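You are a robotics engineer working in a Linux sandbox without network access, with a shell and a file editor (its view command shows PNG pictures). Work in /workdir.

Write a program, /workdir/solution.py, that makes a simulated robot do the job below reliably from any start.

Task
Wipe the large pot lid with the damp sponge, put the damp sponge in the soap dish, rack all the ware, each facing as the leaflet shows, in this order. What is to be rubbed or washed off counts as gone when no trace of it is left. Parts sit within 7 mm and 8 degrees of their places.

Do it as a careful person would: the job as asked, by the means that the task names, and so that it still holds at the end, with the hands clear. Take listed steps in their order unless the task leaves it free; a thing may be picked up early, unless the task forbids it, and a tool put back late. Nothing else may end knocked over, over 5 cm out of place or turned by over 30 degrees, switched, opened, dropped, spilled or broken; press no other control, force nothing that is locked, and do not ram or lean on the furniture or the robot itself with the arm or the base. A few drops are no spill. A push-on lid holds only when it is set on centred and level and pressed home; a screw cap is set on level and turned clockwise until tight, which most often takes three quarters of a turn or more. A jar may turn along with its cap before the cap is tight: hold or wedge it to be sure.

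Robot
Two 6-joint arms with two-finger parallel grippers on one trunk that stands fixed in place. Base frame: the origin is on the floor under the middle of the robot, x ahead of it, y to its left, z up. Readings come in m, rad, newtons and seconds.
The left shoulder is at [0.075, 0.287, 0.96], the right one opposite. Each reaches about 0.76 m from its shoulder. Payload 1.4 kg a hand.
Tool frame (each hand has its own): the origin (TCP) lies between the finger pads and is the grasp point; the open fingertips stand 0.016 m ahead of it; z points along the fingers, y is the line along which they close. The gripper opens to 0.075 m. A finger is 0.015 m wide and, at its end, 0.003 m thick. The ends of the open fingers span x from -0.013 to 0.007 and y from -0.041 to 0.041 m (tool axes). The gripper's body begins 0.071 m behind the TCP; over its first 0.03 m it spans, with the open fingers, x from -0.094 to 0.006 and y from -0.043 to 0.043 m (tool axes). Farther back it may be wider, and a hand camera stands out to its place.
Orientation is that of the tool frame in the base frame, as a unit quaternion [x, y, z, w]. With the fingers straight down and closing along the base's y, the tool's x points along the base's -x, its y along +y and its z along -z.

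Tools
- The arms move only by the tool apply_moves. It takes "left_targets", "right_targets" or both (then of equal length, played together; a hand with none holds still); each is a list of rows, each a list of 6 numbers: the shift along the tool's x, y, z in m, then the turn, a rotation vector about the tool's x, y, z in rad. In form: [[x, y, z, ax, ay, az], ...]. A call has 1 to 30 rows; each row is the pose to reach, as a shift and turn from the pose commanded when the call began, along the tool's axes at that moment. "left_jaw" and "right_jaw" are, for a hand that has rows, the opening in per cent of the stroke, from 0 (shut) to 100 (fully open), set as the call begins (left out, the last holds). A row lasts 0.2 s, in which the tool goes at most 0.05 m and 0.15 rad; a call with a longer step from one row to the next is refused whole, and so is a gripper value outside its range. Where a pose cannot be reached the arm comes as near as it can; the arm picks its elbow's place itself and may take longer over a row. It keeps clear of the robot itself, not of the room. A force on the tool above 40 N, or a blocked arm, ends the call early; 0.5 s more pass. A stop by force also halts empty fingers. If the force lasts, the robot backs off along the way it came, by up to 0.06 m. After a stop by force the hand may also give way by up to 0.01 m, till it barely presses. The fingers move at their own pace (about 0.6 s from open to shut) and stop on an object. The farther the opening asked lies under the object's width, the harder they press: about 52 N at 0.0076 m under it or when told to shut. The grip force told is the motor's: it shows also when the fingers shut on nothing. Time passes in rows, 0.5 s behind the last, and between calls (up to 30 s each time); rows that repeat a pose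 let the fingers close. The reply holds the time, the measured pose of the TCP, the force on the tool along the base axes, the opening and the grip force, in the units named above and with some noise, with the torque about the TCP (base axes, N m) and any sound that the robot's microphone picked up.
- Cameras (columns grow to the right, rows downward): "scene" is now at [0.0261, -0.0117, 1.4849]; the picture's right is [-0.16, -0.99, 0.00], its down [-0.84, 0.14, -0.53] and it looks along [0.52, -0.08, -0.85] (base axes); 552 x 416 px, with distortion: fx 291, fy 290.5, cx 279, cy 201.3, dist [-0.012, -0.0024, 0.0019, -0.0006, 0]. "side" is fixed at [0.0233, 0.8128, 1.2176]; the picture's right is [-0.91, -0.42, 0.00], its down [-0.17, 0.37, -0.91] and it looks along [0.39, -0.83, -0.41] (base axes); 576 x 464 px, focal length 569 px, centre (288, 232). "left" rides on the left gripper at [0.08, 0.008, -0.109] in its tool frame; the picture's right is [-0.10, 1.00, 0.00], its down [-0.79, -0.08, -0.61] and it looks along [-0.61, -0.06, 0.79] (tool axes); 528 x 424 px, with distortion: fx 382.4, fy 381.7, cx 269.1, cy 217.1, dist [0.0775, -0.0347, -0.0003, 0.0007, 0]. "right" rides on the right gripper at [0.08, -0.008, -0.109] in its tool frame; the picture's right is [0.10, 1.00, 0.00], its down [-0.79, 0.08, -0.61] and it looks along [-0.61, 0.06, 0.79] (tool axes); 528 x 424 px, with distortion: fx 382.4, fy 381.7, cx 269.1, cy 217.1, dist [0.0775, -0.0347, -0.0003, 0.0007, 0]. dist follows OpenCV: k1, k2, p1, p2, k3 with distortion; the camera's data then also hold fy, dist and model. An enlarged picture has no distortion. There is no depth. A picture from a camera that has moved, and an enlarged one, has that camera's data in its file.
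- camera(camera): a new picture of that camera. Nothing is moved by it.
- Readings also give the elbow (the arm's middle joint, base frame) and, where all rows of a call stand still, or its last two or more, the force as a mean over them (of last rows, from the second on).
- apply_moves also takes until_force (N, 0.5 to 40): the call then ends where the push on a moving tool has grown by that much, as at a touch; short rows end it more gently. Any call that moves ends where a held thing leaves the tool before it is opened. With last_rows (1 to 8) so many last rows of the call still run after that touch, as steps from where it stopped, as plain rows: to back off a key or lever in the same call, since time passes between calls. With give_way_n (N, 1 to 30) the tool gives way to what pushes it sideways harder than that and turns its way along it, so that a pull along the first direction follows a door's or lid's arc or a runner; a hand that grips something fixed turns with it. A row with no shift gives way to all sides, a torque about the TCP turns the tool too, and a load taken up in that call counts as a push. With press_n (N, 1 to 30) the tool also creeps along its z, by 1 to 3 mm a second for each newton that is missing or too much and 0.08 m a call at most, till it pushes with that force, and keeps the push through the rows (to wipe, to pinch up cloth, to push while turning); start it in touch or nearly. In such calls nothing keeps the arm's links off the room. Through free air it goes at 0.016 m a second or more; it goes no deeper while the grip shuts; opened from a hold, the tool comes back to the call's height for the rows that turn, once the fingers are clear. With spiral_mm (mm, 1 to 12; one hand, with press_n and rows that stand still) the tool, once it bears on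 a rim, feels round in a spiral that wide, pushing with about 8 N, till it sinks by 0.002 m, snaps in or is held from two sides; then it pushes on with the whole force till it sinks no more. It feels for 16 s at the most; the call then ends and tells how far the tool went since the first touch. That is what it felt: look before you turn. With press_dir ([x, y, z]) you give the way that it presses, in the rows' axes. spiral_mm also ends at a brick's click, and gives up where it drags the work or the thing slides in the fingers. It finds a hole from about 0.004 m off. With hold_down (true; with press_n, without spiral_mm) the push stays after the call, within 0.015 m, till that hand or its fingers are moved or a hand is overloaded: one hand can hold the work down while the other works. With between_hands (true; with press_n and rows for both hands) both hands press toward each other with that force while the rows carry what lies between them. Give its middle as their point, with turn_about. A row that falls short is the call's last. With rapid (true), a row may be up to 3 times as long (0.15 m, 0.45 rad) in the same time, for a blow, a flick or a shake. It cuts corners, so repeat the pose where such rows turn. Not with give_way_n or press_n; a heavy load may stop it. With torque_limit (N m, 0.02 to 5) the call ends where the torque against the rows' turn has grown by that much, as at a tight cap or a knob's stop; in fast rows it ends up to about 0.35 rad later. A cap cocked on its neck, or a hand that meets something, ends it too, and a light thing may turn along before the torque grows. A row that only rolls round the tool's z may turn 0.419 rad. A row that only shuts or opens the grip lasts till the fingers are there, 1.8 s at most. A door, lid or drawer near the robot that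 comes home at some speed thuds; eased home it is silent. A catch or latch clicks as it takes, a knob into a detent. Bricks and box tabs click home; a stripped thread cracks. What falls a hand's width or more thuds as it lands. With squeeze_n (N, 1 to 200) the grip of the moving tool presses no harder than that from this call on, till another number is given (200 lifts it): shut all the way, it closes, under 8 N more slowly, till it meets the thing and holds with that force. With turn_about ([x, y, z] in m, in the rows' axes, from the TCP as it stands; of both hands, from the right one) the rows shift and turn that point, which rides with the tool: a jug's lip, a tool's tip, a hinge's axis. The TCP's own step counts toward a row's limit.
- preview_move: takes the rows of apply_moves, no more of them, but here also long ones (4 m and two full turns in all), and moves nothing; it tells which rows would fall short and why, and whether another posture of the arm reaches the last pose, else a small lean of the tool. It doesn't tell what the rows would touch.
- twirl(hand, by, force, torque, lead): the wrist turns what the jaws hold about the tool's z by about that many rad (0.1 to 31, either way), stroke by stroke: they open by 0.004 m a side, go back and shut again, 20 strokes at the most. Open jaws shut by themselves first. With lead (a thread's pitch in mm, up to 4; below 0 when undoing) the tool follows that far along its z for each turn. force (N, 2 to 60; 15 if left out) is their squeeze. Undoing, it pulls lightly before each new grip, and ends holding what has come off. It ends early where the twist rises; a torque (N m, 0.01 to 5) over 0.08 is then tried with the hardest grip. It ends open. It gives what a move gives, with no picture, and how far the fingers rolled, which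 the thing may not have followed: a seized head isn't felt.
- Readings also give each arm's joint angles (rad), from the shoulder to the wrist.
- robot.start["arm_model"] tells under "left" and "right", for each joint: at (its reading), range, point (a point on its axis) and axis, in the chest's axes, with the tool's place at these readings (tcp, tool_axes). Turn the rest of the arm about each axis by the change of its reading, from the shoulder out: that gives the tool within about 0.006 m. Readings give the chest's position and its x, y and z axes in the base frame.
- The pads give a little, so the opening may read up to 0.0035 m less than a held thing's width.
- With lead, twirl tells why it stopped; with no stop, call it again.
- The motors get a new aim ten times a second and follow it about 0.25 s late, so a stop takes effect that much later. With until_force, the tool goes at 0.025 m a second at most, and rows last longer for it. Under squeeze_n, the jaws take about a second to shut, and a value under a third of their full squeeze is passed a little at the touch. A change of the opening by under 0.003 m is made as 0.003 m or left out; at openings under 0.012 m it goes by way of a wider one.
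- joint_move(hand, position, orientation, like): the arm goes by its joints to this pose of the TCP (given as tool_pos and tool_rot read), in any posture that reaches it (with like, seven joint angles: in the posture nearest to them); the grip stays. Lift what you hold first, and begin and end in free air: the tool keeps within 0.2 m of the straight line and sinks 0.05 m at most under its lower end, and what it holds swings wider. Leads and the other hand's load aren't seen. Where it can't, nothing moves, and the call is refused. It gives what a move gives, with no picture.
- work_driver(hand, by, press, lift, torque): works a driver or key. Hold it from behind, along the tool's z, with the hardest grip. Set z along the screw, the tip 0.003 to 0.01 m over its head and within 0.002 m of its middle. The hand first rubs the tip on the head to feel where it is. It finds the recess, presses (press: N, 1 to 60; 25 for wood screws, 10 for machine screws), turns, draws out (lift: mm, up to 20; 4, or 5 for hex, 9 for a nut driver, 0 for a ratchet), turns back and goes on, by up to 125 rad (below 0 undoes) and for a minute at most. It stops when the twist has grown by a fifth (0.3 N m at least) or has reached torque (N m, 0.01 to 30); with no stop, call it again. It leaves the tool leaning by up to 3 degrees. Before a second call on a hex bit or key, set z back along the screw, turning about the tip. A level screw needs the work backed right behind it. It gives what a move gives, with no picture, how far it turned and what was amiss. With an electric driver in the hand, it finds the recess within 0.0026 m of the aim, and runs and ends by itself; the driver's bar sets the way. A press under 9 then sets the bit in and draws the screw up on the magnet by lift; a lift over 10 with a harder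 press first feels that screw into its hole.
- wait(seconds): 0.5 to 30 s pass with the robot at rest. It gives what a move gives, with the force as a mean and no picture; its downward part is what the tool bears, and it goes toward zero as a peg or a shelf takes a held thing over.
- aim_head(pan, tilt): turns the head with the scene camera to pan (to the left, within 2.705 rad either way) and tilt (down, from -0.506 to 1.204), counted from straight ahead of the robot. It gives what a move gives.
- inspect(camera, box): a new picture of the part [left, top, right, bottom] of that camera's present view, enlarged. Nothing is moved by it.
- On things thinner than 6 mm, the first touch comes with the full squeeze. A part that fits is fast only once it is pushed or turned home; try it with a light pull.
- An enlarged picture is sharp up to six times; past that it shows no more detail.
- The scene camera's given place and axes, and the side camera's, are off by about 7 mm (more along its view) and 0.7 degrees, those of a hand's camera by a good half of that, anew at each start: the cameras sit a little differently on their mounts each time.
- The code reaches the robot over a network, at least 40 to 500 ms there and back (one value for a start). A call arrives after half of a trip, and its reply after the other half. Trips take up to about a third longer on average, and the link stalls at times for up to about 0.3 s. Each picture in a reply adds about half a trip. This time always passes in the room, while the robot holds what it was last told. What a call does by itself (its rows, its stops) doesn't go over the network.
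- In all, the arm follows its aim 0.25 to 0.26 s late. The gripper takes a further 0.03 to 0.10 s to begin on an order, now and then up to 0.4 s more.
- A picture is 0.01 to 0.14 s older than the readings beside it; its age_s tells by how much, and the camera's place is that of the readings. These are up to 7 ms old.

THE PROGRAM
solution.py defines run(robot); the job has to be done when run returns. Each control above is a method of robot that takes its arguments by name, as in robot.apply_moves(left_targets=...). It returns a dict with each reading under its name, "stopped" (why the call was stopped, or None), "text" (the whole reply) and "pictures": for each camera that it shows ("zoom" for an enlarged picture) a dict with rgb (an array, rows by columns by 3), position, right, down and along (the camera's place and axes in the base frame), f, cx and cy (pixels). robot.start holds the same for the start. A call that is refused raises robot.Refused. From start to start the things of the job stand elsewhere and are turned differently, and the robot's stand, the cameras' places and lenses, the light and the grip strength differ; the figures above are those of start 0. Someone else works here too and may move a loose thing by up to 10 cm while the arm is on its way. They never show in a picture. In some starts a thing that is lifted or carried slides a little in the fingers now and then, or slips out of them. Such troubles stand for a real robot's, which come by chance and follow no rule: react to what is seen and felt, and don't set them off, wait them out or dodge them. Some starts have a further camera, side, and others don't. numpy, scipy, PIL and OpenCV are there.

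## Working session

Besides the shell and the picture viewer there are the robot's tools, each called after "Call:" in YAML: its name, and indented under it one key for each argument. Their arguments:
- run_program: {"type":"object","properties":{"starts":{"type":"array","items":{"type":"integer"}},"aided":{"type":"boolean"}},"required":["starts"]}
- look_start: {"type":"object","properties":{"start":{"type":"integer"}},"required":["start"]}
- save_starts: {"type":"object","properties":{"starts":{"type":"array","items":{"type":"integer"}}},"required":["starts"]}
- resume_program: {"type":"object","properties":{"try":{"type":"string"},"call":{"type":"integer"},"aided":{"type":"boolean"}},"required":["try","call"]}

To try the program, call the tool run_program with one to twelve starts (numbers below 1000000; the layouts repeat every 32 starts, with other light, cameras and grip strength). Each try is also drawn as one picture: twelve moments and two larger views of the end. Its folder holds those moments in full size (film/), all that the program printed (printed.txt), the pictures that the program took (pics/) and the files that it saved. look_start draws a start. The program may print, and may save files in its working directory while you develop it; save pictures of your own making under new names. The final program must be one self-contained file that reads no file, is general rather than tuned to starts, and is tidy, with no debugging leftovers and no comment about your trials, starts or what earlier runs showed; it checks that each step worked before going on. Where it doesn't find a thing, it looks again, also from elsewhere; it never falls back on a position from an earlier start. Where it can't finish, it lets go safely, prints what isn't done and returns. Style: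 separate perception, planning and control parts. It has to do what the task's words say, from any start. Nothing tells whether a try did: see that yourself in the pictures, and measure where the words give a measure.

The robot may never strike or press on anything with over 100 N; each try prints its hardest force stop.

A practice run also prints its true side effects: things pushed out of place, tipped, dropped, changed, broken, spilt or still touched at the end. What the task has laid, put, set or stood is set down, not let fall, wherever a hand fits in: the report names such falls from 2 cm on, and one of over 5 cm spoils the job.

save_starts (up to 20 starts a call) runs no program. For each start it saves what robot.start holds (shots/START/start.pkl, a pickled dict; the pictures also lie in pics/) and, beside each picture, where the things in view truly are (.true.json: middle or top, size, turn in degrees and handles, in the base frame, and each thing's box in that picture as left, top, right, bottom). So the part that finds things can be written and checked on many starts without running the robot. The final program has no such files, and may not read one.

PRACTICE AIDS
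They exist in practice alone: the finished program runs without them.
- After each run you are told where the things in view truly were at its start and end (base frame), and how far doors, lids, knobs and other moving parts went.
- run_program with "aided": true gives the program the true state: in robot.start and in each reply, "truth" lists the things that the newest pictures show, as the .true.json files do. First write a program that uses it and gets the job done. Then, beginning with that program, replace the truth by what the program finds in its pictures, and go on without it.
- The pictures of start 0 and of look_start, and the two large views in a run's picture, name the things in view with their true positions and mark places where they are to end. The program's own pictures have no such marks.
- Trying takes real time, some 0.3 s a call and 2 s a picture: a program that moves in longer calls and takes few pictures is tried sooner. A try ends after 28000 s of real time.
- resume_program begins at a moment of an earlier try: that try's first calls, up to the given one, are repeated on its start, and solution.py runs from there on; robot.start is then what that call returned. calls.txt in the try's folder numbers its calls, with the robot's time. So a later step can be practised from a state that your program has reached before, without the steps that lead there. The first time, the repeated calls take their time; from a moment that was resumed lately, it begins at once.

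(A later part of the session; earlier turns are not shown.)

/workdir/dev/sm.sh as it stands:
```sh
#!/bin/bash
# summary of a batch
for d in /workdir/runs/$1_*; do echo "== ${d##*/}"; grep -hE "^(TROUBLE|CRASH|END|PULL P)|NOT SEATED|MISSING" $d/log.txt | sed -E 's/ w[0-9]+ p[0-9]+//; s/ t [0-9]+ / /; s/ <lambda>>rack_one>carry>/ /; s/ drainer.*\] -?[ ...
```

```bash
cd /workdir && dev/sm.sh 053 | head -60 && wc -l src/*.py
```

```text
== 053_start148
TROUBLE the bowl is not where it was c536 take>grasp>look_closely
END [] t 1278.1 wall 3018
== 053_start150
END [] t 1256.8 wall 3036
== 053_start152
END [] t 1458.8 wall 3314
== 053_start153
TROUBLE the bowl is not in the fingers c639 take>check_grip
END [] t 1286.9 wall 3092
== 053_start154
TROUBLE the small lid is not where it was c382 take>grasp>look_closely
END [] t 1410.0 wall 3291
== 053_start155
TROUBLE the sponge is not where it was c158 <lambda>>wipe_lid>take_up>take>grasp>look_closely
TROUBLE the small lid is not where it was c512 take>grasp>look_closely
END [] t 1563.4 wall 3554
== 053_start156
END [] t 1167.8 wall 2748
== 053_start157
TROUBLE the tumbler is not where it was c449 take>grasp>look_closely
END [] t 1347.0 wall 3161
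== 053_start158
TROUBLE the plate is not where it was c522 take>grasp>look_closely
END [] t 1530.9 wall 3204
== 053_start159
END [] t 1248.8 wall 2973
== 053_start181
TROUBLE the fingers do not get at the drainer c332 draw_drainer_near>shove_drainer
TROUBLE the cutlery cup does not go into its place c941 put
END ['racking a cutlery cup'] t 1585.3 wall 3463
== 053_start210
END ['racking a small lid'] t 2208.1 wall 4064
   153 src/00_geometry.py
   252 src/10_models.py
   332 src/20_camera.py
   256 src/30_things.py
   131 src/40_kinematics.py
   141 src/50_planning.py
   165 src/60_grasps.py
   370 src/65_strategy.py
   124 src/70_control.py
   178 src/80_workplace.py
   233 src/85_steps.py
   238 src/90_job.py
  2573 total
```

```bash
cd /workdir && cut -c1-220 runs/053_start210/log.txt | head -150
```

```text
survey seated 14  d001 drainer [-0. -0.] -172.4 t 7 c20 w32 p5
   at cutlery cup [ 305.8 -529.    -0. ] 0
   at sponge [367.3 183.4   0. ] 86
   at soap dish [349.2  47.    0. ] -89
   at large lid [398.4 368.1   0. ] 142
   at tumbler [ 380.9 -275.3   -0. ] -3
   at bowl [ 376.7 -357.    -0. ] -1
   at bowl [ 493.5 -401.5   -0. ] -1
   at tumbler [378.2 -89.6  -0. ] 1
   at tumbler [ 396.7 -175.2   -0. ] -2
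   at small lid [626.6 347.4   0. ] 0
   at bowl [ 472.1 -300.7   -0. ] 2
   at plate [ 479.7 -537.5    0. ] -1
   at plate [611.5 536.6   0. ] 0
   at plate [ 634.1 -340.4    0. ] 0
   sighted 0.97 944 [-15.   10.7  16.1 -10.6   6.7  28. ]
   sighted 0.97 761 [ -6.1  -0.1  -0.3 -16.4  -5.3  -2.6]
   sighted 0.93 581 [ 2.  -0.7  2.   4.3 -7.5  3.6]
   sighted 0.94 943 [ 2.3 -2.3  1.   3.9  5.8 -5.2]
   sighted 0.92 437 [ 0.4  0.5  0.4  1.5 -0.6  1. ]
   sighted 0.85 796 [-1.1 -1.1  0.4  6.8  1.   2.8]
   sighted 0.94 863 [ 0.2  0.6 -0.7  3.9  7.5  4.9]
   sighted 0.95 1465 [-8.2 -7.6 11.3 15.3  0.9 69.7]
   sighted 0.93 875 [  5.6   5.9   4.8 -13.4   1.1   9.9]
   sighted 0.89 1396 [ -3.4   4.1   3.1  -0.3 -11.6   0.3]
   sighted 0.91 826 [-0.8 -4.1  0.5 -8.4 -8.7 -4.9]
   sighted 0.91 1352 [ 1.3 -0.   1.4 -1.4 -2.1 -2.5]
   sighted 0.96 962 [-2.   1.8 -2.8 -5.2  0.4  1.2]
   sighted 0.96 553 [-1.9  2.  -0.8 -0.  -3.9  4.9]
WIPE right 2.54 [356.1 323.4   0. ] -105 lean 30 t 137 c55 w140 p13
SAVED c55 call 55 t 136.8 wall 140
MOVE left large lid [398.4 368.1   0. ] to [356.1 323.4   0. ] merit 3.00 lean 35 t 137 c55 w140 p13
   fit ying large lid 0.89 [-0.9 -2.  -0.4 12.7 -1.4  0. ] d002
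   fit ying large lid 0.86 [ 0.2  2.   0.4 -0.1  2.9  0. ] d003
  shut large lid open 29.6 F [-0.8  0.6  1.2] miss [ 1.2  0.1 -0.9  2.7 -2.2 -1.3] [] t 157 c65 w160 p14
  lifted large lid open 29.1 F [ 0.1 -0.1 -1. ] miss [-1.4 -0.3 -1.9  5.   8.9 -3.3] [] t 162 c68 w168 p14
  hover large lid open 29.1 F [-0.7  0.3 -0.9] miss [ 0.1  3.4 -2.9 21.8 -0.9 -7.3] [] t 171 c70 w180 p14
   fit held large lid 0.85 [ -0.8  -0.3  -0.9 -10.8 -18.9  -2.4] d004
  in large lid open 29.1 F [-0.6 -0.5  0.9] miss [-0.9 -0.2  1.8 -3.8  0.5  1.9] ['2.0'] t 179 c77 w192 p14
  out large lid open 46.0 F [ 0.4 -0.3 -0.4] miss [  0.8  -4.    2.1 -21.3  -0.1  11.8] [] t 182 c79 w194 p14
survey seated 14  d005 drainer [-0. -0.] -172.4 t 186 c95 w212 p17
   at large lid [355.6 323.4   0. ] -29
   fit ying sponge 0.79 [-1.8  5.8 -1.4  3.6 -2.1 -1.1] d006
   fit ying sponge 0.71 [-1.5 -1.   0.9 -1.1  2.1  7.3] d007
  shut sponge open 35.9 F [-0.2 -1.3  0.4] miss [ 0.9  0.4 -0.  -1.6 -2.6 -3.6] [] t 219 c107 w241 p18
  lifted sponge open 35.9 F [-0.4  1.  -0.9] miss [ 0.1 -1.4 -2.2 -4.6  1.1 -4.9] [] t 222 c109 w255 p18
   fit ying large lid 0.87 [ -2.   -1.3   0.1 -12.9   0.9  -0. ] d008
   fit ying large lid 0.85 [ 1.2  0.4  0.2  3.4 -3.  -0. ] d009
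  shut large lid open 29.1 F [ 0.1 -0.5 -0.6] miss [-0.9 -1.8  2.2 -8.   9.  -0.4] [] t 246 c125 w355 p18
   fit ying large lid 0.88 [-0.4 -6.  -0.3 -0.8 -0.2  0. ] d010
  shut large lid open 29.4 F [-0.5  0.2  0.8] miss [ 2.5  1.  -0.1  6.3 -4.8  7.5] [] t 265 c138 w447 p18
  rubbed sponge open 35.9 F [-2.2 -2.6  2.8] miss [ -1.8   6.5   5.7  27.    3.5 -10.4] [] t 279 c143 w551 p18
   fit ying large lid 0.89 [ 0.2 -0.8 -0.3  6.4 -1.6 -0. ] d011
  shut large lid open 29.6 F [-1.2 -0.2 -0.3] miss [ 0.2 -0.1  0.9  1.9 -1.4  0.3] [] t 296 c154 w639 p19
  rubbed sponge open 35.9 F [-2.5 -2.9  4.2] miss [ -0.7   6.2   5.2  26.1   1.6 -13.5] [] t 309 c159 w749 p19
   fit ying large lid 0.86 [ 1.3  2.2 -0.6 -0.8 -4.9 -0. ] d012
  shut large lid open 29.4 F [ 1.  -0.6 -0.9] miss [-0.9 -1.  -0.3 -5.3  0.4  0.1] [] t 328 c172 w846 p19
  rubbed sponge open 35.9 F [-1.8 -2.5  3.5] miss [ -0.9   6.4   4.9  32.    7.2 -10.6] [] t 342 c177 w948 p19
  clean? 55 [-1.1 -0.2  0. ] gloss 0.036 d013 t 345 c180 w970 p19
  rubbed sponge open 32.5 F [-1.7 -1.8  5.2] miss [ -0.6   8.7   7.3  35.2   0.7 -11.6] [] t 359 c185 w1072 p19
   fit ying large lid 0.81 [-1.1 -1.2 -0.1  7.5 -0.3 -0. ] d014
  shut large lid open 29.6 F [-1.  -0.3  0. ] miss [ 2.   0.4 -1.1  6.6 -3.7 -1.6] [] t 374 c195 w1151 p19
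  rubbed sponge open 32.5 F [-2.7 -3.   4.1] miss [-0.6  8.7  8.3 36.2  1.8 -8.4] [] t 388 c201 w1252 p19
   fit ying large lid 0.82 [0.4 0.2 0.4 6.9 3.7 0. ] d015
  shut large lid open 29.4 F [-0.9 -0.4  0. ] miss [ 1.7  0.6  0.2  4.4 -3.1 -0.3] [] t 405 c212 w1337 p19
  rubbed sponge open 32.5 F [-3.  -2.3  4.5] miss [-1.   8.   8.2 37.9  0.9 -8.3] [] t 420 c218 w1457 p19
   fit ying large lid 0.83 [ 2.4 -1.1 -0.  -0.2  5.2 -0. ] d016
  shut large lid open 29.1 F [1.6 1.9 3. ] miss [-1.  -0.5 -0.1  0.6  6.1 -2.4] [] t 434 c227 w1528 p20
  rubbed sponge open 32.5 F [-1.9 -2.3  4.2] miss [ -0.    8.    7.7  39.9   3.  -10.3] [] t 448 c233 w1637 p20
  clean? 55 [-3.4 -1.2  0. ] gloss 0.035 d017 t 451 c236 w1657 p20
  clean? 55 [-3.4 -1.3  0. ] gloss 0.033 d018 t 451 c237 w1660 p20
  out large lid open 45.8 F [ 0.   0.5 -1.9] miss [  3.6  -1.2  -0.5  -0.8 -11.4  10.9] [] t 455 c239 w1673 p20
  hover sponge open 32.5 F [-0.7 -2.4  0.5] miss [ 0.4  0.4 -0.2  1.6 -4.3  2.6] [] t 461 c241 w1697 p20
   fit ying large lid 0.85 [-2.   1.9  0.3 -1.9  4.9  0. ] d019
  in sponge open 32.5 F [-0.3 -2.8  1. ] miss [ 0.2 -0.2  0.4 -0.6  2.2 -2.5] ['0.5'] t 469 c247 w1731 p20
  out sponge open 63.4 F [ 1.2  1.6 -0.2] miss [-0.7  1.1 -1.6  2.4  3.1  0. ] [] t 473 c249 w1749 p20
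MOVE left sponge [337.2 264.1   8.2] to [349.2  47.    3.5] merit 1.68 lean 0 t 473 c249 w1749 p20
   fit ying sponge 0.94 [-1.6 -8.5 -4.8  0.9 -4.8  2.5] d020
   fit ying sponge 0.95 [  0.7  -1.2   0.7   0.6 -11.5   2.1] d021
  shut sponge open 38.5 F [-2.1 -0.3  0.8] miss [ 1.7 -0.4  0.   2.3 -6.1 -5.2] [] t 502 c260 w1785 p21
  lifted sponge open 35.9 F [ 1.2  0.5 -1.2] miss [-1.8  1.7 -0.2  6.4  3.3 -7.1] [] t 505 c262 w1800 p21
  hover sponge open 35.9 F [-1.7  1.6  0.2] miss [-2.3  1.6  0.3  7.5 -2.2 -5.3] [] t 508 c263 w1813 p21
   fit ying soap dish 0.89 [-1.6 -1.9  0.1 -0.8  5.5 -1.7] d022
  in sponge open 35.9 F [0.  0.7 0.7] miss [-0.8  0.2  0.2  2.6  0.6 -1.5] ['0.8'] t 514 c268 w1841 p22
  out sponge open 63.7 F [ 0.7 -0.9 -1. ] miss [-2.5  2.3 -3.   2.6  0.7 -0.5] [] t 518 c270 w1851 p22
survey seated 14  d023 drainer [-0. -0.] -172.4 t 524 c286 w1871 p25
   at sponge [348.1  54.1   3.5] -89
MOVE left sponge [348.1  54.1   3.5] to [348.5  46.7   3.5] merit 0.37 lean 0 t 524 c286 w1871 p25
   fit ying sponge 0.85 [-0.1 -2.5 -2.5 -6.9 -1.2  3.1] d024
   fit ying sponge 0.85 [  0.1  -1.2   2.9 -13.8  -5.3   0.9] d025
  shut sponge open 32.8 F [0.9 0.1 1.9] miss [-0.9  0.8 -2.2 -4.5  2.3  5.8] [] t 557 c298 w1904 p26
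  lifted sponge open 27.0 F [-0.2 -0.4  1. ] miss [-0.8 -0.2 -0.4 -3.6  3.1  1.9] [] t 560 c300 w1918 p26
  hover sponge open 27.0 F [-1.1  1.7  0.4] miss [-1.7  1.5 -0.5 -5.1  4.5 -2.3] [] t 562 c301 w1925 p26
  in sponge open 27.3 F [-0.3  0.7  2.3] miss [ 0.2  0.7  1.7 -2.4  4.5  1.7] ['1.8'] t 566 c304 w1944 p26
  out sponge open 64.2 F [ 0.   0.5 -0.9] miss [-1.6  2.1 -1.   0.5  7.4  0.8] [] t 570 c306 w1955 p26
survey seated 14  d026 drainer [-0. -0.] -172.4 t 576 c322 w1973 p29
   at sponge [347.8  46.2   3.5] -89
MOVE left tumbler [378.2 -89.6  -0. ] to [364.3 183.4   0. ] merit 2.94 lean 20 t 576 c322 w1981 p37
   fit ying tumbler 0.84 [-1.2 -3.  -0.6 -2.3  6.8 -0. ] d027
   fit ying tumbler 0.79 [ -0.4  -5.5  -1.    5.8 -14.7   0. ] d028
  shut tumbler open 51.5 F [ 0.6  0.4 -0.2] miss [-0.1  1.2 -0.1  4.6  0.4 -3.3] [] t 618 c337 w2006 p37
  lifted tumbler open 51.5 F [ 0.1  0.2 -1.5] miss [-1.7  2.1 -3.5 12.1  6.2 -5. ] [] t 621 c339 w2010 p37
  hover tumbler open 51.5 F [ 0.5 -0.6 -0.3] miss [ 1.3  0.4  0.9  3.2 -2.9 -3.6] [] t 625 c340 w2015 p37
   fit held tumbler 0.66 [  2.4  -0.4  -4.3 -13.3   0.2   1. ] d029
  in tumbler open 51.5 F [ 0.8 -0.9  0.4] miss [-0.9  0.8  1.4  3.4  7.4  1.1] ['1.8'] t 634 c348 w2027 p37
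  out tumbler open 62.4 F [ 0.4 -0.3 -0.3] miss [-1.4  0.4  0.5  0.6  8.7  1. ] [] t 637 c350 w2030 p37
survey seated 14  d030 drainer [-0. -0.] -172.4 t 644 c366 w2049 p40
   at tumbler [363.1 185.2  -0. ] -2
SAVED c366 call 366 t 643.8 wall 2049
MOVE right tumbler [ 396.8 -175.3   -0. ] to [ 314.3 -416.6    0. ] merit 2.94 lean 10 t 644 c366 w2057 p48
   fit ying tumbler 0.75 [ 2.1 -1.  -3.3 -3.8  4.9  0. ] d031
   fit ying tumbler 0.69 [ 5.1 -1.5 -0.8 -4.8  1.2  0. ] d032
  shut tumbler open 51.7 F [1.6 0.5 5.6] miss [ 1.2 -1.1 -0.8 -1.7 -2.1  1.9] [] t 680 c377 w2078 p48
  lifted tumbler open 51.7 F [ 0.3  0.  -2.2] miss [-1.4 -1.8 -1.8 -3.8  9.8  1. ] [] t 683 c379 w2083 p48
  hover tumbler open 51.7 F [-0.4 -0.3 -1. ] miss [ 1.3 -0.9 -1.2  4.7  3.7 -0.4] [] t 688 c380 w2089 p48
   fit held tumbler 0.56 [  5.1   0.6  -2.8 -20.   -2.4   1.3] d033
  in tumbler open 51.7 F [-0.4 -0.5  0.4] miss [ 0.1  0.  -0.1  2.8  6.2 -3.1] ['0.2'] t 692 c384 w2097 p48
  out tumbler open 61.6 F [0.1 0.8 0.1] miss [-0.6  0.1 -1.2 -1.7  6.2 -5.7] [] t 695 c386 w2100 p48
survey seated 14  d034 drainer [-0. -0.] -172.4 t 699 c402 w2121 p51
   at tumbler [ 312.6 -415.8   -0. ] 1
SAVED c402 call 402 t 699.3 wall 2121
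PULL Shove(y=0.17, slide=np.float64(0.08695029211713043)) t 699 c402 w2128 p57
    dragged [ 4.4  0.4 -0.7] [  4.6  -0.   -1.    1.  -15.    4.5] [ 553.6 -180.1   58.8]
    dragged [ 5.7  0.3 -1.2] [  8.2  -0.7   0.9  -3.6 -37.4  10.1] [ 551.7 -179.1   60.6]
    dragged [ 5.5 -0.5 -0.5] [ 11.4  -0.4   2.2  -6.3 -44.6   9.2] [ 549.3 -177.1   61.9]
    dragged [ 6.8 -0.6  0.3] [ 11.8   0.    3.2  -2.4 -49.6   9.3] [ 544.1 -175.    62.8]
    dragged [ 7.4 -0.9  2.6] [ 13.7   0.4   4.6  -1.7 -55.6  12.9] [ 540.5 -173.    64.2]
    dragged [ 8.6 -1.6  3.5] [ 13.1   1.5   4.7   0.7 -56.9  16.9] [ 534.4 -170.3   64.2]
    dragged [10.5 -0.9  4.4] [ 13.5   1.    4.4  -1.4 -56.8  16.5] [ 529.2 -169.    63.8]
    dragged [9.  0.5 8.8] [ 11.8   1.4   3.5  -2.1 -51.1  14.4] [ 522.  -167.    62.9]
    dragged [12.2 -0.9  9.3] [ 12.6   1.1   3.7   3.3 -53.2  17.8] [ 517.2 -165.6   63.1]
    dragged [11.9 -1.3  9.9] [ 13.5   1.1   3.1   2.9 -52.5  17.5] [ 512.5 -163.9   62.4]
    dragged [11.3 -1.1 10.3] [  9.9   0.7   1.7  -1.1 -42.3   8.3] [ 503.4 -162.7   61. ]
    dragged [11.3 -0.4 10.1] [  8.7   0.5   1.1   3.1 -40.7  10.6] [ 496.6 -161.2   60.3]
  call 419 apply_moves t 746.4 stopped in row 2 (right hand): the force on the tool changed by as much as  []
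  drawn [ 2.6 -0.3  2.4] [  58.     7.2   15.1   -3.8 -261.7   47.3]
survey seated 14  d036 drainer [-21.5  -2.2] -178.3 t 761 c441 w2210 p65
SAVED c441 call 441 t 761.3 wall 2210
PULL Shove(y=0.11, slide=np.float64(0.0793904455892277)) t 761 c441 w2217 p72
    dragged [2.3 0.9 0. ] [ 2.6  0.7  1.9  3.9 -9.   4.5] [ 510.3 -109.7   64.2]
    dragged [2.6 0.  0.3] [  6.9   0.3   2.7   1.4 -29.9   2.7] [ 509.3 -108.5   64.7]
    dragged [ 5.3 -1.1 -0.1] [ 10.6  -1.1   2.2  -6.7 -45.6   7.6] [ 507.6 -108.3   63.9]
    dragged [ 4.2 -2.4  0.2] [ 11.9   0.2   3.8   0.2 -56.9  12. ] [ 503.5 -105.3   65.3]
    dragged [ 9.9 -0.7  2.2] [ 13.7   0.4   4.6  -1.6 -55.5  18.4] [ 500.  -103.5   65.8]
    dragged [ 9.9 -1.4  4.3] [ 14.7   1.3   4.7  -2.6 -60.1  20.4] [ 495.5 -100.9   65.5]
    dragged [11.4 -0.5  5.3] [ 14.8   1.4   4.3  -1.2 -65.   15.6] [490.2 -99.2  64.9]
    dragged [10.  -1.8  4.9] [ 15.7   2.2   4.7  -0.4 -67.   10. ] [485.8 -96.7  65. ]
    dragged [13.1 -1.9 10.5] [ 14.5   2.6   4.    1.2 -65.2  17.7] [479.2 -94.7  64.1]
    dragged [12.6 -1.1 10.1] [ 13.    1.6   3.1   6.8 -54.2  16.3] [472.4 -94.   62.8]
  call 457 apply_moves t 811.8 stopped in row 3 (right hand): the force on the tool changed by as much as  []
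```

```bash
cd /workdir && cut -c1-200 runs/053_start210/log.txt | sed -n '150,$p' | grep -v -E '^\s+(fit|dragged|sighted|hover|lifted|out|shut|in) ' | head -120
```

```text
  call 457 apply_moves t 811.8 stopped in row 3 (right hand): the force on the tool changed by as much as  []
  drawn [-1.6 -1.1  1.3] [  56.3    7.    15.8   10.5 -256.6   42.9]
survey seated 14  d038 drainer [-37.2  -0.8] 178.2 t 827 c479 w2289 p79
SAVED c479 call 479 t 826.8 wall 2289
PULL Shove(y=0.11, slide=np.float64(0.05677725776506899)) t 827 c479 w2293 p83
  drawn [15.1  2.8 20.3] [  67.6    8.8    9.4   17.4 -285.    82.5]
survey seated 14  d040 drainer [-75.3   2.4] 171.2 t 902 c529 w2380 p91
SAVED c529 call 529 t 902.1 wall 2380
PULL Shove(y=0.17, slide=np.float64(0.018614383316239554)) t 902 c529 w2382 p93
  call 547 apply_moves t 948.2 stopped in row 1 (right hand): the force on the tool changed by as much as  []
  drawn [ 1.4 -0.4  3.1] [  64.7  -13.5    9.   -83.8 -283.8   82. ]
survey seated 14  d042 drainer [-73.6   1.4] 171.0 t 963 c569 w2444 p96
SAVED c569 call 569 t 963.3 wall 2444
PULL Shove(y=0.065, slide=np.float64(0.027351941611655814)) t 963 c569 w2446 p98
  call 575 apply_moves t 989.9 stopped in row 12 (right hand): the force on the tool changed by as much as []
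  drawn [ 4.  -4.1  1.4] [ 20.8  -2.9   3.5 -11.9 -82.3  17.7]
survey seated 14  d044 drainer [-110.6   11.8] 167.2 t 1028 c617 w2536 p106
   at soap dish [341.3  48.9  -0. ] 85
   at sponge [341.6  50.7   3.5] -92
SAVED c617 call 617 t 1028.2 wall 2536
MOVE right plate [ 634.1 -340.4    0. ] to [ 625.7 -129.2   88.7] merit 1.90 lean 63 t 1028 c617 w2539 p109
   sighted
survey seated 14  d053 drainer [-110.6   11.8] 167.2 t 1134 c688 w2667 p113
SAVED c688 call 688 t 1133.9 wall 2667
MOVE left tumbler [363.  185.4  -0. ] to [574.6 186.2  15.3] merit 2.83 lean 30 t 1134 c688 w2672 p118
survey seated 14  d058 drainer [-110.6   11.8] 167.2 t 1193 c727 w2737 p122
SAVED c727 call 727 t 1193.2 wall 2737
MOVE right cutlery cup [ 305.9 -529.2   -0. ] to [467.5 131.4  15.3] merit 2.72 lean 40 t 1193 c727 w2749 p130
   sighted
survey seated 14  d063 drainer [-110.6   11.8] 167.2 t 1270 c774 w2826 p133
SAVED c774 call 774 t 1270.1 wall 2826
MOVE right large lid [357.  325.5   0. ] to [391.3 -76.1 104. ] merit 1.42 lean 58 t 1270 c774 w2832 p138
  swivelled large lid open 28.9 F [ 0.3 -1.1 -2.8] miss [-1.1  6.4  0.2 21.5  0.9 -3.3] ['149.2'] t 1340 c800 w2900 p139
  swivelled large lid open 28.9 F [-0.8 -0.2 -2.6] miss [-0.9  0.4 -0.8  7.   7.4  0.6] ['-14.7'] t 1360 c812 w2925 p140
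survey seated 14  d070 drainer [-110.6   11.9] 167.2 t 1385 c839 w2968 p142
SAVED c839 call 839 t 1385.0 wall 2968
MOVE right bowl [ 493.5 -401.6   -0. ] to [356.8 283.4   0. ] merit 2.52 lean 50 t 1385 c839 w2971 p146
survey seated 14  d074 drainer [-110.6   11.9] 167.2 t 1450 c880 w3037 p149
   at bowl [355.6 283.3  -0. ] 3
SAVED c880 call 880 t 1449.6 wall 3038
MOVE left bowl [355.6 283.3  -0. ] to [647.6  90.5  15.3] merit 2.37 lean 50 t 1450 c880 w3041 p153
   sighted
survey seated 14  d079 drainer [-110.6   11.8] 167.2 t 1509 c919 w3108 p156
SAVED c919 call 919 t 1509.4 wall 3108
MOVE right bowl [ 376.4 -357.2   -0. ] to [316.8 163.4   0. ] merit 1.66 lean 20 t 1509 c919 w3112 p160
survey seated 14  d083 drainer [-110.6   11.8] 167.2 t 1572 c958 w3178 p163
   at bowl [317.  165.7  -0. ] -1
SAVED c958 call 958 t 1572.2 wall 3178
MOVE left bowl [317.  165.7  -0. ] to [630.6  15.2  15.3] merit 1.47 lean 50 t 1572 c958 w3182 p167
   sighted
survey seated 14  d088 drainer [-110.6   11.8] 167.2 t 1633 c996 w3243 p170
SAVED c996 call 996 t 1632.8 wall 3244
MOVE right tumbler [ 312.8 -415.9   -0. ] to [540.4  35.6  15.3] merit 2.66 lean 40 t 1633 c996 w3245 p172
   sighted
survey seated 14  d093 drainer [-110.6   11.8] 167.2 t 1696 c1040 w3307 p175
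SAVED c1040 call 1040 t 1695.9 wall 3307
MOVE left tumbler [ 380.9 -275.1   -0. ] to [557.4 110.9  15.3] merit 2.19 lean 50 t 1696 c1040 w3308 p177
   sighted
survey seated 14  d098 drainer [-110.7   11.7] 167.2 t 1760 c1082 w3373 p180
SAVED c1082 call 1082 t 1760.0 wall 3374
MOVE right bowl [ 472.1 -300.8   -0. ] to [316.8 243.4   0. ] merit 2.59 lean 40 t 1760 c1082 w3375 p181
survey seated 14  d102 drainer [-110.7   11.7] 167.2 t 1827 c1126 w3442 p184
   at bowl [315.4 244.3  -0. ] -1
SAVED c1126 call 1126 t 1826.6 wall 3442
MOVE left bowl [315.4 244.3  -0. ] to [664.5 165.7  15.3] merit 1.37 lean 40 t 1827 c1126 w3444 p186
   sighted
survey seated 14  d107 drainer [-110.7   11.8] 167.3 t 1885 c1168 w3503 p189
SAVED c1168 call 1168 t 1885.2 wall 3503
MOVE right plate [ 479.7 -537.5    0. ] to [ 527.7 -107.1   88.7] merit 2.24 lean 63 t 1885 c1168 w3504 p190
   sighted
survey seated 14  d112 drainer [-110.7   11.6] 167.1 t 1948 c1212 w3588 p193
SAVED c1212 call 1212 t 1947.5 wall 3588
MOVE left plate [611.5 536.6  -0. ] to [ 424.6 -316.6    0. ] merit 1.71 lean 63 t 1948 c1212 w3590 p195
survey seated 14  d116 drainer [-110.7   11.6] 167.1 t 2022 c1257 w3675 p199
   at plate [ 429.2 -319.6   -0. ] 0
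SAVED c1257 call 1257 t 2022.0 wall 3675
MOVE right plate [ 429.2 -319.6   -0. ] to [ 576.4 -118.4   88.7] merit 2.24 lean 63 t 2022 c1257 w3675 p199
   sighted
survey seated 14  d121 drainer [-110.6   11.5] 167.1 t 2082 c1298 w3746 p202
SAVED c1298 call 1298 t 2081.7 wall 3746
PULL Shove(y=np.float64(0.19), slide=np.float64(-0.08073052697549146)) t 2082 c1298 w3746 p202
  drawn [-8.5  0.3 -0.3] [-16.1  -9.2 -17.8 -46.   96.3  -9.9]
survey seated 14  d123 drainer [-59.4   4.8] -179.2 t 2144 c1345 w3923 p208
SAVED c1345 call 1345 t 2144.3 wall 3923
PULL Shove(y=np.float64(0.19), slide=np.float64(-0.03192290108265553)) t 2144 c1345 w3923 p208
  drawn [-7.2 -0.9  1.6] [-17.2  -5.4 -15.9 -15.9  88.8 -15.1]
survey seated 14  d125 drainer [-20.2   4.1] -168.8 t 2208 c1391 w4059 p215
SAVED c1391 call 1391 t 2208.1 wall 4059
END ['racking a small lid'] t 2208.1 wall 4064
```

```bash
cd /workdir && cat src/65_strategy.py
```

```text
# ======================================================================================
# Planning: which hand moves what, and in which order
# ======================================================================================

GOOD = 1.7  # the merit from which a plan is taken without looking further


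class Site:
    """What is where on the table, and how the arms stand to it."""

    def __init__(self, calibrations):
        self.calibrations = calibrations
        self.drainer, self.home, self.front = None, None, None  # its pose, its first pose, the x of the table's edge
        self.things, self.seats, self.stain_seen, self.mishaps = [], [], False, []

    @property
    def middle(self):
        return self.home[:3, 3]

    @property
    def near_end(self):
        """The sign of the drainer's x at the end that faces the robot."""
        return -np.sign(self.home[0, 0])

    def drainer_is_displaced(self):
        return self.drainer is not None and norm(gap(self.drainer, self.home)[:3]) > 0.043

    def loose(self, kind):
        return [thing for thing in self.things if thing.kind is kind and thing.seat is None]

    def the(self, kind):
        if not self.loose(kind):
            raise Trouble(f"the {kind.name} is not in sight")
        return self.loose(kind)[0]

    def sponge_is_in_dish(self):
        return any(lies_in(sponge, dish) and not sponge.astray for sponge in self.loose(SPONGE) for dish in self.loose(DISH))

    def open_seats(self):
        return [seat for seat in self.seats if all(thing.seat is not seat for thing in self.things)]

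    def racked_parts(self):
        return [part for thing in self.things if thing.seat for part in thing.parts]

    def move_drainer(self, at):
        moved, self.drainer = at @ inverse(self.drainer), at
        for seat in self.seats:
            seat.at, seat.rest = moved @ seat.at, moved @ seat.rest
        for thing in self.things:
            thing.at = thing.seat.rest if thing.seat else thing.at

    def obstacles(self, but=(), more=()):
        """The solids on the table, without some things and with others that are not there yet.

        What stands behind the drainer is left alone, and cups that could topple get a wide berth.
        """
        things = [thing for thing in self.things + list(more) if thing not in but]
        berths = [drum(thing.kind.radius + 0.002, 0.03, thing.kind.height + 0.005).moved(thing.at)
                  for thing in things if thing.kind in (TUMBLER, CADDY) and not thing.seat]
        behind = block((self.middle[0] + 0.17, 1.3), (-0.9, self.middle[1] + 0.2), (0.0, 0.3))
        return ([behind] + [solid.moved(self.drainer) for solid in DRAINER_SOLIDS]
                + berths + [solid for thing in things for solid in thing.solids])

    def planner(self, hand, but=(), more=()):
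        if self.drainer is None:
            solids = [block((0.1, 1.2), (-1.0, 1.0), (-0.1, 0.1))]
        else:
            solids = [block((self.front - 0.02, 1.3), (-1.0, 1.0), (-0.1, -SKIM))] + self.obstacles(but, more)
        return Planner(self.calibrations[hand], [part.moved(self.calibrations[hand].foot()) for part in TRUNK] + solids, self.mishaps)

    def free_spots(self, thing, step, but=(), more=()):
        """Poses on the table where a thing would stand clear, the nearest to it first."""
        (x, y, _), radius = self.middle, thing.kind.radius
        spots = corners(np.arange(self.front + 0.75 * radius, x + 0.1, step), y + np.arange(-0.52, 0.53, step), (0.0,))
        rings = np.vstack([circle(radius, 0.006, 24), circle(radius / 2, 0.006, 8)])
        spots = spots[clearance(spots[:, None] + rings, self.obstacles((thing, *but), more)) > 0.013]
        return pose(None, spots[np.argsort(norm(spots - thing.at[:3, 3]))])


@dataclass
class Move:
    """A hand, its grasp on a thing, how the thing then hangs in it (both in the thing's frame), and where it goes."""
    merit: float
    hand: str
    thing: Thing
    grasp: np.ndarray
    hold: np.ndarray
    seat: Seat = None


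def both(first, second):
    """The merit of two steps, mostly that of the worse."""
    return 0.6 * np.minimum(first, second) + 0.2 * (first + second)


def best_of(moves):
    return max((move for move in moves if move and move.merit > -np.inf), key=lambda move: move.merit, default=None)


def seat_on_table(kind, at):
    return Seat(kind, at, at[2, 3], kind.round)


def way_to_swivel(site, planner, lid, hold, angle):
    """The merit and tool poses of the best way to stand a held lid on its far edge, turn the hand about the knob, and lift it.

    The lid stands aslant, so that the table keeps it from turning along with the hand, and if it can be away from the front.
    """
    axis, radius, spots = hold[:3, 1], lid.kind.radius, site.free_spots(Thing(BOWL, lid.at), 0.04, (lid,))
    on_edge = spin(axis, np.arctan2(radius, KNOB_MIDDLE) + 0.4 * np.sign(angle)) @ pose(None, radius * np.cross(Z, axis))
    places = (spots[:, None] @ spin(Z, degrees(0, 330, 30)) @ on_edge).reshape(-1, 4, 4)
    ways = shift(0.0, 0.0, [0.04, -0.002, -0.002, -0.002, 0.04]) @ places[:, None] @ swivelled(hold, angle * np.array([0, 0, 0.5, 1, 1]))
    clear = clearance(carried(shift(0.0, 0.0, 0.01) @ places, np.vstack(lid.kind.parts)[::2]), planner.solids) > 0.012
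    scores = np.where(clear, merits(planner, ways, 2 * KNOB_RADIUS) - 3 * np.maximum(site.front + 0.1 - places[:, 0, 3], 0.0), -np.inf)
    return scores.max(), ways[scores.argmax()]


def prospects(site, thing, places, seat, more=()):
    """For each pose at which a thing might lie, the best move that takes it from there to a seat, or None."""
    handling, spins, found = HANDLING[thing.kind], spins_of(thing.kind), [None] * len(places)
    if len(places) and toppled(places[0]):
        handling, spins = RIGHTING[thing.kind], spins[np.abs((places[0] @ spins)[:, 2, 1]) < 0.2]
    for hand in HANDS:
        planner = site.planner(hand, (thing,), more)
        for grasp, hold, cost in zip(handling.grasps, handling.holds, handling.costs):
            turns = spins[(planner.ease(places[:, None] @ spins @ grasp) > 0).any(0)]
            seating = ways_to_seat(planner, seat, turns @ hold)[0] if len(turns) else np.zeros(0)
            if (angle := swivel_in(thing.kind, hold)) and np.isfinite(seating).any():
                seating = np.minimum(seating, way_to_swivel(site, planner, thing, grasp, angle)[0])
            turns, seating = turns[seating > -np.inf], seating[seating > -np.inf]
            if len(turns):
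                scores = both(merits(planner, ways_to_take(places[:, None] @ turns @ grasp), handling.jaw), seating) - cost
                found = [best_of([old, Move(row.max(), hand, thing, turns[row.argmax()] @ grasp, turns[row.argmax()] @ hold, seat)])
                         for old, row in zip(found, scores)]
    return found


def direct_move(site, thing, seat):
    return prospects(site, thing, thing.at[None], seat)[0]


def plan_moves(site, things, seat):
    """The moves that bring one of these things to a seat: one, or two by way of a free spot; none if there is no way."""
    direct = best_of(direct_move(site, thing, seat) for thing in things)
    plans = [[direct]] if direct else []
    for thing in things:
        if plans and worth(plans[-1]) > GOOD:
            break
        places = site.free_spots(thing, 0.04)
        if not thing.kind.round:
            places = (places[:, None] @ spin(Z, degrees(0, 135, 45))).reshape(-1, 4, 4)
        if toppled(thing.at):
            places = (places[:60:4, None] @ on_side(thing.kind, degrees(0, 330, 30))).reshape(-1, 4, 4)
        ahead = [(move, at) for move, at in zip(prospects(site, thing, places, seat), places) if move]
        for second, at in sorted(ahead, key=lambda found: -found[0].merit)[:16:2]:
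            first = direct_move(site, thing, seat_on_table(thing.kind, at))
            if first:
                plans = sorted(plans + [[first, second]], key=worth)
                if first.merit > min(second.merit, 2.0):
                    break
    return max(plans, key=worth, default=[])


def worth(moves):
    return min(move.merit for move in moves) - 0.4 * (len(moves) - 1)


def righting_moves(site, stray):
    """The moves that stand a thing that has gone astray on a free spot; a toppled cup may first have to be laid otherwise."""
    seats, direct = [seat_on_table(stray.kind, spot) for spot in site.free_spots(stray, 0.07)[:24]], None
    for seat in seats:
        direct = best_of([direct, direct_move(site, stray, seat)])
        if direct and direct.merit > GOOD:
            return [direct]
    plans = [moves for seat in seats[:12:3] if toppled(stray.at) and (moves := plan_moves(site, [stray], seat))]
    return max(plans + [[direct]] * bool(direct), key=worth, default=[])


def access(site, seat, more=()):
    """How well any hand can get at a seat, from -2 (not at all) up to GOOD."""
    handling, best = HANDLING[seat.kind], -2.0
    for hand in HANDS:
        planner = site.planner(hand, more=more)
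        for k in np.argsort(handling.costs):
            best = max(best, ways_to_seat(planner, seat, handling.holds[k:k + 1])[0][0] - handling.costs[k])
            if best > GOOD:
                return GOOD
    return best


def next_moves(site, things):
    """The moves that bring one of these things to the first seat that can be filled well, and without barring the way to another.

    What has gone astray is first stood on the table.
    """
    plans, seats = [], [seat for seat in site.open_seats() if any(thing.kind is seat.kind for thing in things)]
    for thing in things:
        if moves := thing.astray and righting_moves(site, thing):
            plans.append((worth(moves), moves))
            if worth(moves) > 1.0:
                return moves
    for seat in seats:
        if moves := plan_moves(site, [thing for thing in things if thing.kind is seat.kind and not thing.astray], seat):
            filled = [Thing(seat.kind, seat.rest, seat)]
            harms = [access(site, other) - after for other in seats if other is not seat
                     for after in [access(site, other, filled)] if after < GOOD]
            if worth(moves) > GOOD and max(harms, default=0.0) < 0.25:
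                return moves
            plans.append((worth(moves) - 3 * max(harms, default=0.0), moves))
    return max(plans, key=lambda plan: plan[0], default=(0.0, []))[1]


# ----- drawing the drainer nearer, and pushing it back

GYRATION, LONGEST_SHOVE = 0.18, 0.045  # how widely the drainer's weight is spread on the table; how far it is slid in one go


@dataclass
class Shove:
    """The fingers pull or push the drainer at `y` till its middle has slid by `slide` along its x; it turns as it goes."""
    y: float
    slide: float

    @property
    def effect(self):
        turn = spin(Z, -self.slide * self.y / GYRATION ** 2 / 2)
        return turn @ shift(self.slide, 0.0, 0.0) @ turn


def in_the_way(site, shove):
    floor = carried(site.drainer @ shove.effect, corners(np.linspace(-TRAY_X, TRAY_X, 20), np.linspace(-TRAY_Y, TRAY_Y, 32), (0.006,)))
    return [thing for thing in site.things if not thing.seat and clearance(floor, thing.solids) < 0.008]


def way_to_shove(site, shove):
    """The hand for the first stretch of a shove and its poses (clear of the drainer, ready, at the end), or None.

    To pull, the fingers stand behind the nearest wire; to push, they lean toward the tray's wall.
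    """
    sense, stretch = np.sign(shove.slide), replace(shove, slide=np.clip(shove.slide, -LONGEST_SHOVE, LONGEST_SHOVE))
    pushing = sense != site.near_end
    x, z, leans = (TRAY_X + 0.012, 0.028, degrees(18, 54, 6)[::-1]) if pushing else (SLOTS[0][0], WIRE_Z - 0.004, degrees(0, 30, 6))
    leans, rolls = np.repeat(leans, 2), np.tile([np.pi / 2, -np.pi / 2], len(leans))
    ready = tool_pose((site.near_end * x - 0.01 * sense, shove.y, z), np.arccos(-site.near_end), leans, rolls)
    ways = site.drainer @ np.stack([ready @ shift(0.0, 0.0, -0.06), ready, stretch.effect @ shift(0.009 * sense, 0.0, 0.0) @ ready], 1)
    scores = np.array([merits(planner, ways[:, :1 + pushing], 0.0) + 3 * np.minimum(planner.ease(ways).min(-1), 0.2)
                       for planner in map(site.planner, HANDS)]) - 2 * np.abs(leans - leans[0])
    side, best = np.unravel_index(scores.argmax(), scores.shape)
    return (HANDS[side], *ways[best]) if scores.max() > 0.5 else None


def plan_pull(site):
    """The pull, if any, that brings all seats well within reach.  It costs merit if it has to be undone, or if ware is in its way."""
    slides, best, chosen = np.arange(0.115 - norm(gap(site.drainer, site.home)[:3]), 0.005, -0.007)[::-1], -np.inf, None
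    for pull in [None] + [Shove(y, site.near_end * slide) for slide in slides for y in (0.065, 0.11, 0.17)]:
        trial, cost = copy(site), 0.0
        if pull:
            trial.drainer = site.drainer @ pull.effect
            cost = 0.2 + 6 * abs(pull.slide) + 2 * abs(heading(pull.effect)) if way_to_shove(site, pull) else np.inf
            cost += sum(1.0 if thing.kind in WARE else np.inf for thing in in_the_way(site, pull))
        trial.things, merit = [], -cost - 3 * trial.drainer_is_displaced()
        filled = [Thing(seat.kind, seat.rest, seat) for seat in seats_in(trial.drainer)]
        for k, thing in enumerate(filled):
            if merit > best:
                merit += access(trial, thing.seat, filled[:min(k, len(SLOTS))]) - GOOD
        if merit > best:
            best, chosen = merit, pull
    return chosen


def move_clear_of(site, pull, thing):
    """A move that takes a thing well out of the way of a pull."""
    spots = site.free_spots(thing, 0.05)
    spots = spots[DRAINER_SOLIDS[0].moved(site.drainer @ pull.effect).distance(spots[:, :3, 3]) > 0.1]
    return best_of(direct_move(site, thing, seat_on_table(thing.kind, spot)) for spot in spots[:24])


def plan_push(site):
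    """The next push toward the drainer's first pose.  Loaded, it is walked back end by end, and stops short of what stands behind."""
    ends = corners((site.near_end * TRAY_X,), (-0.19, 0.19), (0.0,))
    lags = (carried(inverse(site.drainer) @ site.home, ends) - ends)[:, 0] + 0.015 * site.near_end
    y, lag = max(zip(ends[:, 1], lags), key=lambda end: -site.near_end * end[1])
    return Shove(y, lag / (1 + (y / GYRATION) ** 2))


# ----- wiping

WIPE_ARC, WIPE_SWING, WIPE_SLOPE = np.radians(20), np.radians(23), np.radians(14)


@dataclass
class WipePlan:
    """Where the lid is to lie, with x toward the wiping hand; how that holds the sponge, and the other the knob."""
    merit: float
    wiper: str
    holder: str
    at: np.ndarray
    hold: np.ndarray
    knob_grasp: np.ndarray

    def stroke(self, angles, height):
        return shift(0.0, 0.0, height) @ self.at @ sponge_on_dome(angles, WIPE_SLOPE) @ self.hold

    def aside(self, distance):
        """Where the wiping hand waits."""
        return self.stroke(0.0, 0.06) @ shift(0.0, 0.0, -distance)

    def on_knob(self, angles):
        return self.at @ spin(Z, angles) @ self.knob_grasp


def wipe_plan(site, wiper, holder, hold, places, costs):
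    """The best plan to wipe the lid at one of these poses with this hold on the sponge, or None."""
    moved = site.loose(LARGE_LID) + site.loose(SPONGE)
    wiping, holding = site.planner(wiper, moved), site.planner(holder, moved)
    grasps, swings = spin(Z, degrees(150, 210, 15)) @ BY_KNOB.grasps[1], np.array([-WIPE_SWING, 0.0, WIPE_SWING])
    local = WipePlan(0.0, wiper, holder, np.eye(4), hold, grasps[:, None])
    strokes = np.concatenate([local.stroke(np.array([-WIPE_ARC, 0.0, WIPE_ARC]), 0.0), [local.aside(0.04)]])
    ways = places[:, None, None] @ np.concatenate([ways_to_take(grasps)[:, :-2], local.on_knob(swings)], 1)
    near = (wiping.ease(places[:, None] @ strokes).min(-1) > 0) & (holding.ease(ways).min(-1).max(-1) > 0)
    held = merits(holding, ways[near], BY_KNOB.jaw) - [0.3, 0.1, 0.0, 0.1, 0.3]
    scores = both(merits(wiping, places[near, None] @ strokes, 0.04), held.max(-1, initial=-np.inf)) - costs[near]
    for k in np.argsort(-scores)[:np.isfinite(scores).sum()]:
        plan = WipePlan(scores[k], wiper, holder, places[near][k], hold, grasps[held[k].argmax()])
        other = [solid for q in holding.calibration.joints(plan.on_knob(swings))[0] for solid in arm_solids(holding.calibration, q, 0.046)]
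        if Planner(wiping.calibration, other).room(plan.at @ strokes, hand_points(0.04)).min() > 0.018:
            return plan
    return None


def covers(at, sponge):
    """Whether the large lid, laid at this pose, would come too near the sponge."""
    return clearance(carried(at, np.vstack([circle(r, 0.006) for r in (0.04, LARGE_LID.radius)])), sponge.solids) < 0.01


def plan_wipe(site):
    """Where and how to wipe; it costs merit if the lid has to be moved for it, or the sponge."""
    lid, sponge = site.the(LARGE_LID), site.the(SPONGE)
    spots = np.concatenate([[shift(*lid.at[:2, 3], 0.0)], site.free_spots(lid, 0.02, (sponge,))])
    costs, headings = 0.3 * (np.arange(len(spots)) > 0) + 0.6 * covers(spots, sponge), spin(Z, degrees(0, 345, 15))
    places, costs = (spots[:, None] @ headings).reshape(-1, 4, 4), np.repeat(costs, len(headings))
    holds = HANDLING[SPONGE].grasps[[5, 6, 4]]
    plan = best_of(wipe_plan(site, wiper, holder, hold, places, costs + 0.4 * k)
                   for wiper, holder in (HANDS, HANDS[::-1]) for k, hold in enumerate(holds))
    if plan is None:
        raise Trouble("there is no room for both hands at the lid")
    return plan


def move_aside(site, sponge, plan):
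    """A move that takes the sponge out of the lid's way, to where it can be taken again."""
    lid, moves = Thing(LARGE_LID, plan.at), []
    for spot in site.free_spots(sponge, 0.03, more=(lid,))[:24]:
        for at in spot @ spin(Z, degrees(0, 135, 45)):
            onward = prospects(site, sponge, at[None], seat_on_dome(lid, heading(plan.at)), (lid,))[0]
            move = onward and direct_move(site, sponge, seat_on_table(SPONGE, at))
            if move:
                moves.append(replace(move, merit=both(move.merit, onward.merit)))
        if moves and best_of(moves).merit > 2.0:
            break
    return best_of(moves)


def grip_for_wiping(site, sponge, plan):
    """The move by which the wiping hand takes the sponge, where it lies, in its hold for wiping; or None."""
    grasps = spins_of(SPONGE) @ plan.hold
    scores = merits(site.planner(plan.wiper, (sponge,)), ways_to_take(sponge.at @ grasps), STROKE)
    return best_of(Move(score, plan.wiper, sponge, grasp, grasp) for score, grasp in zip(scores, grasps))
```

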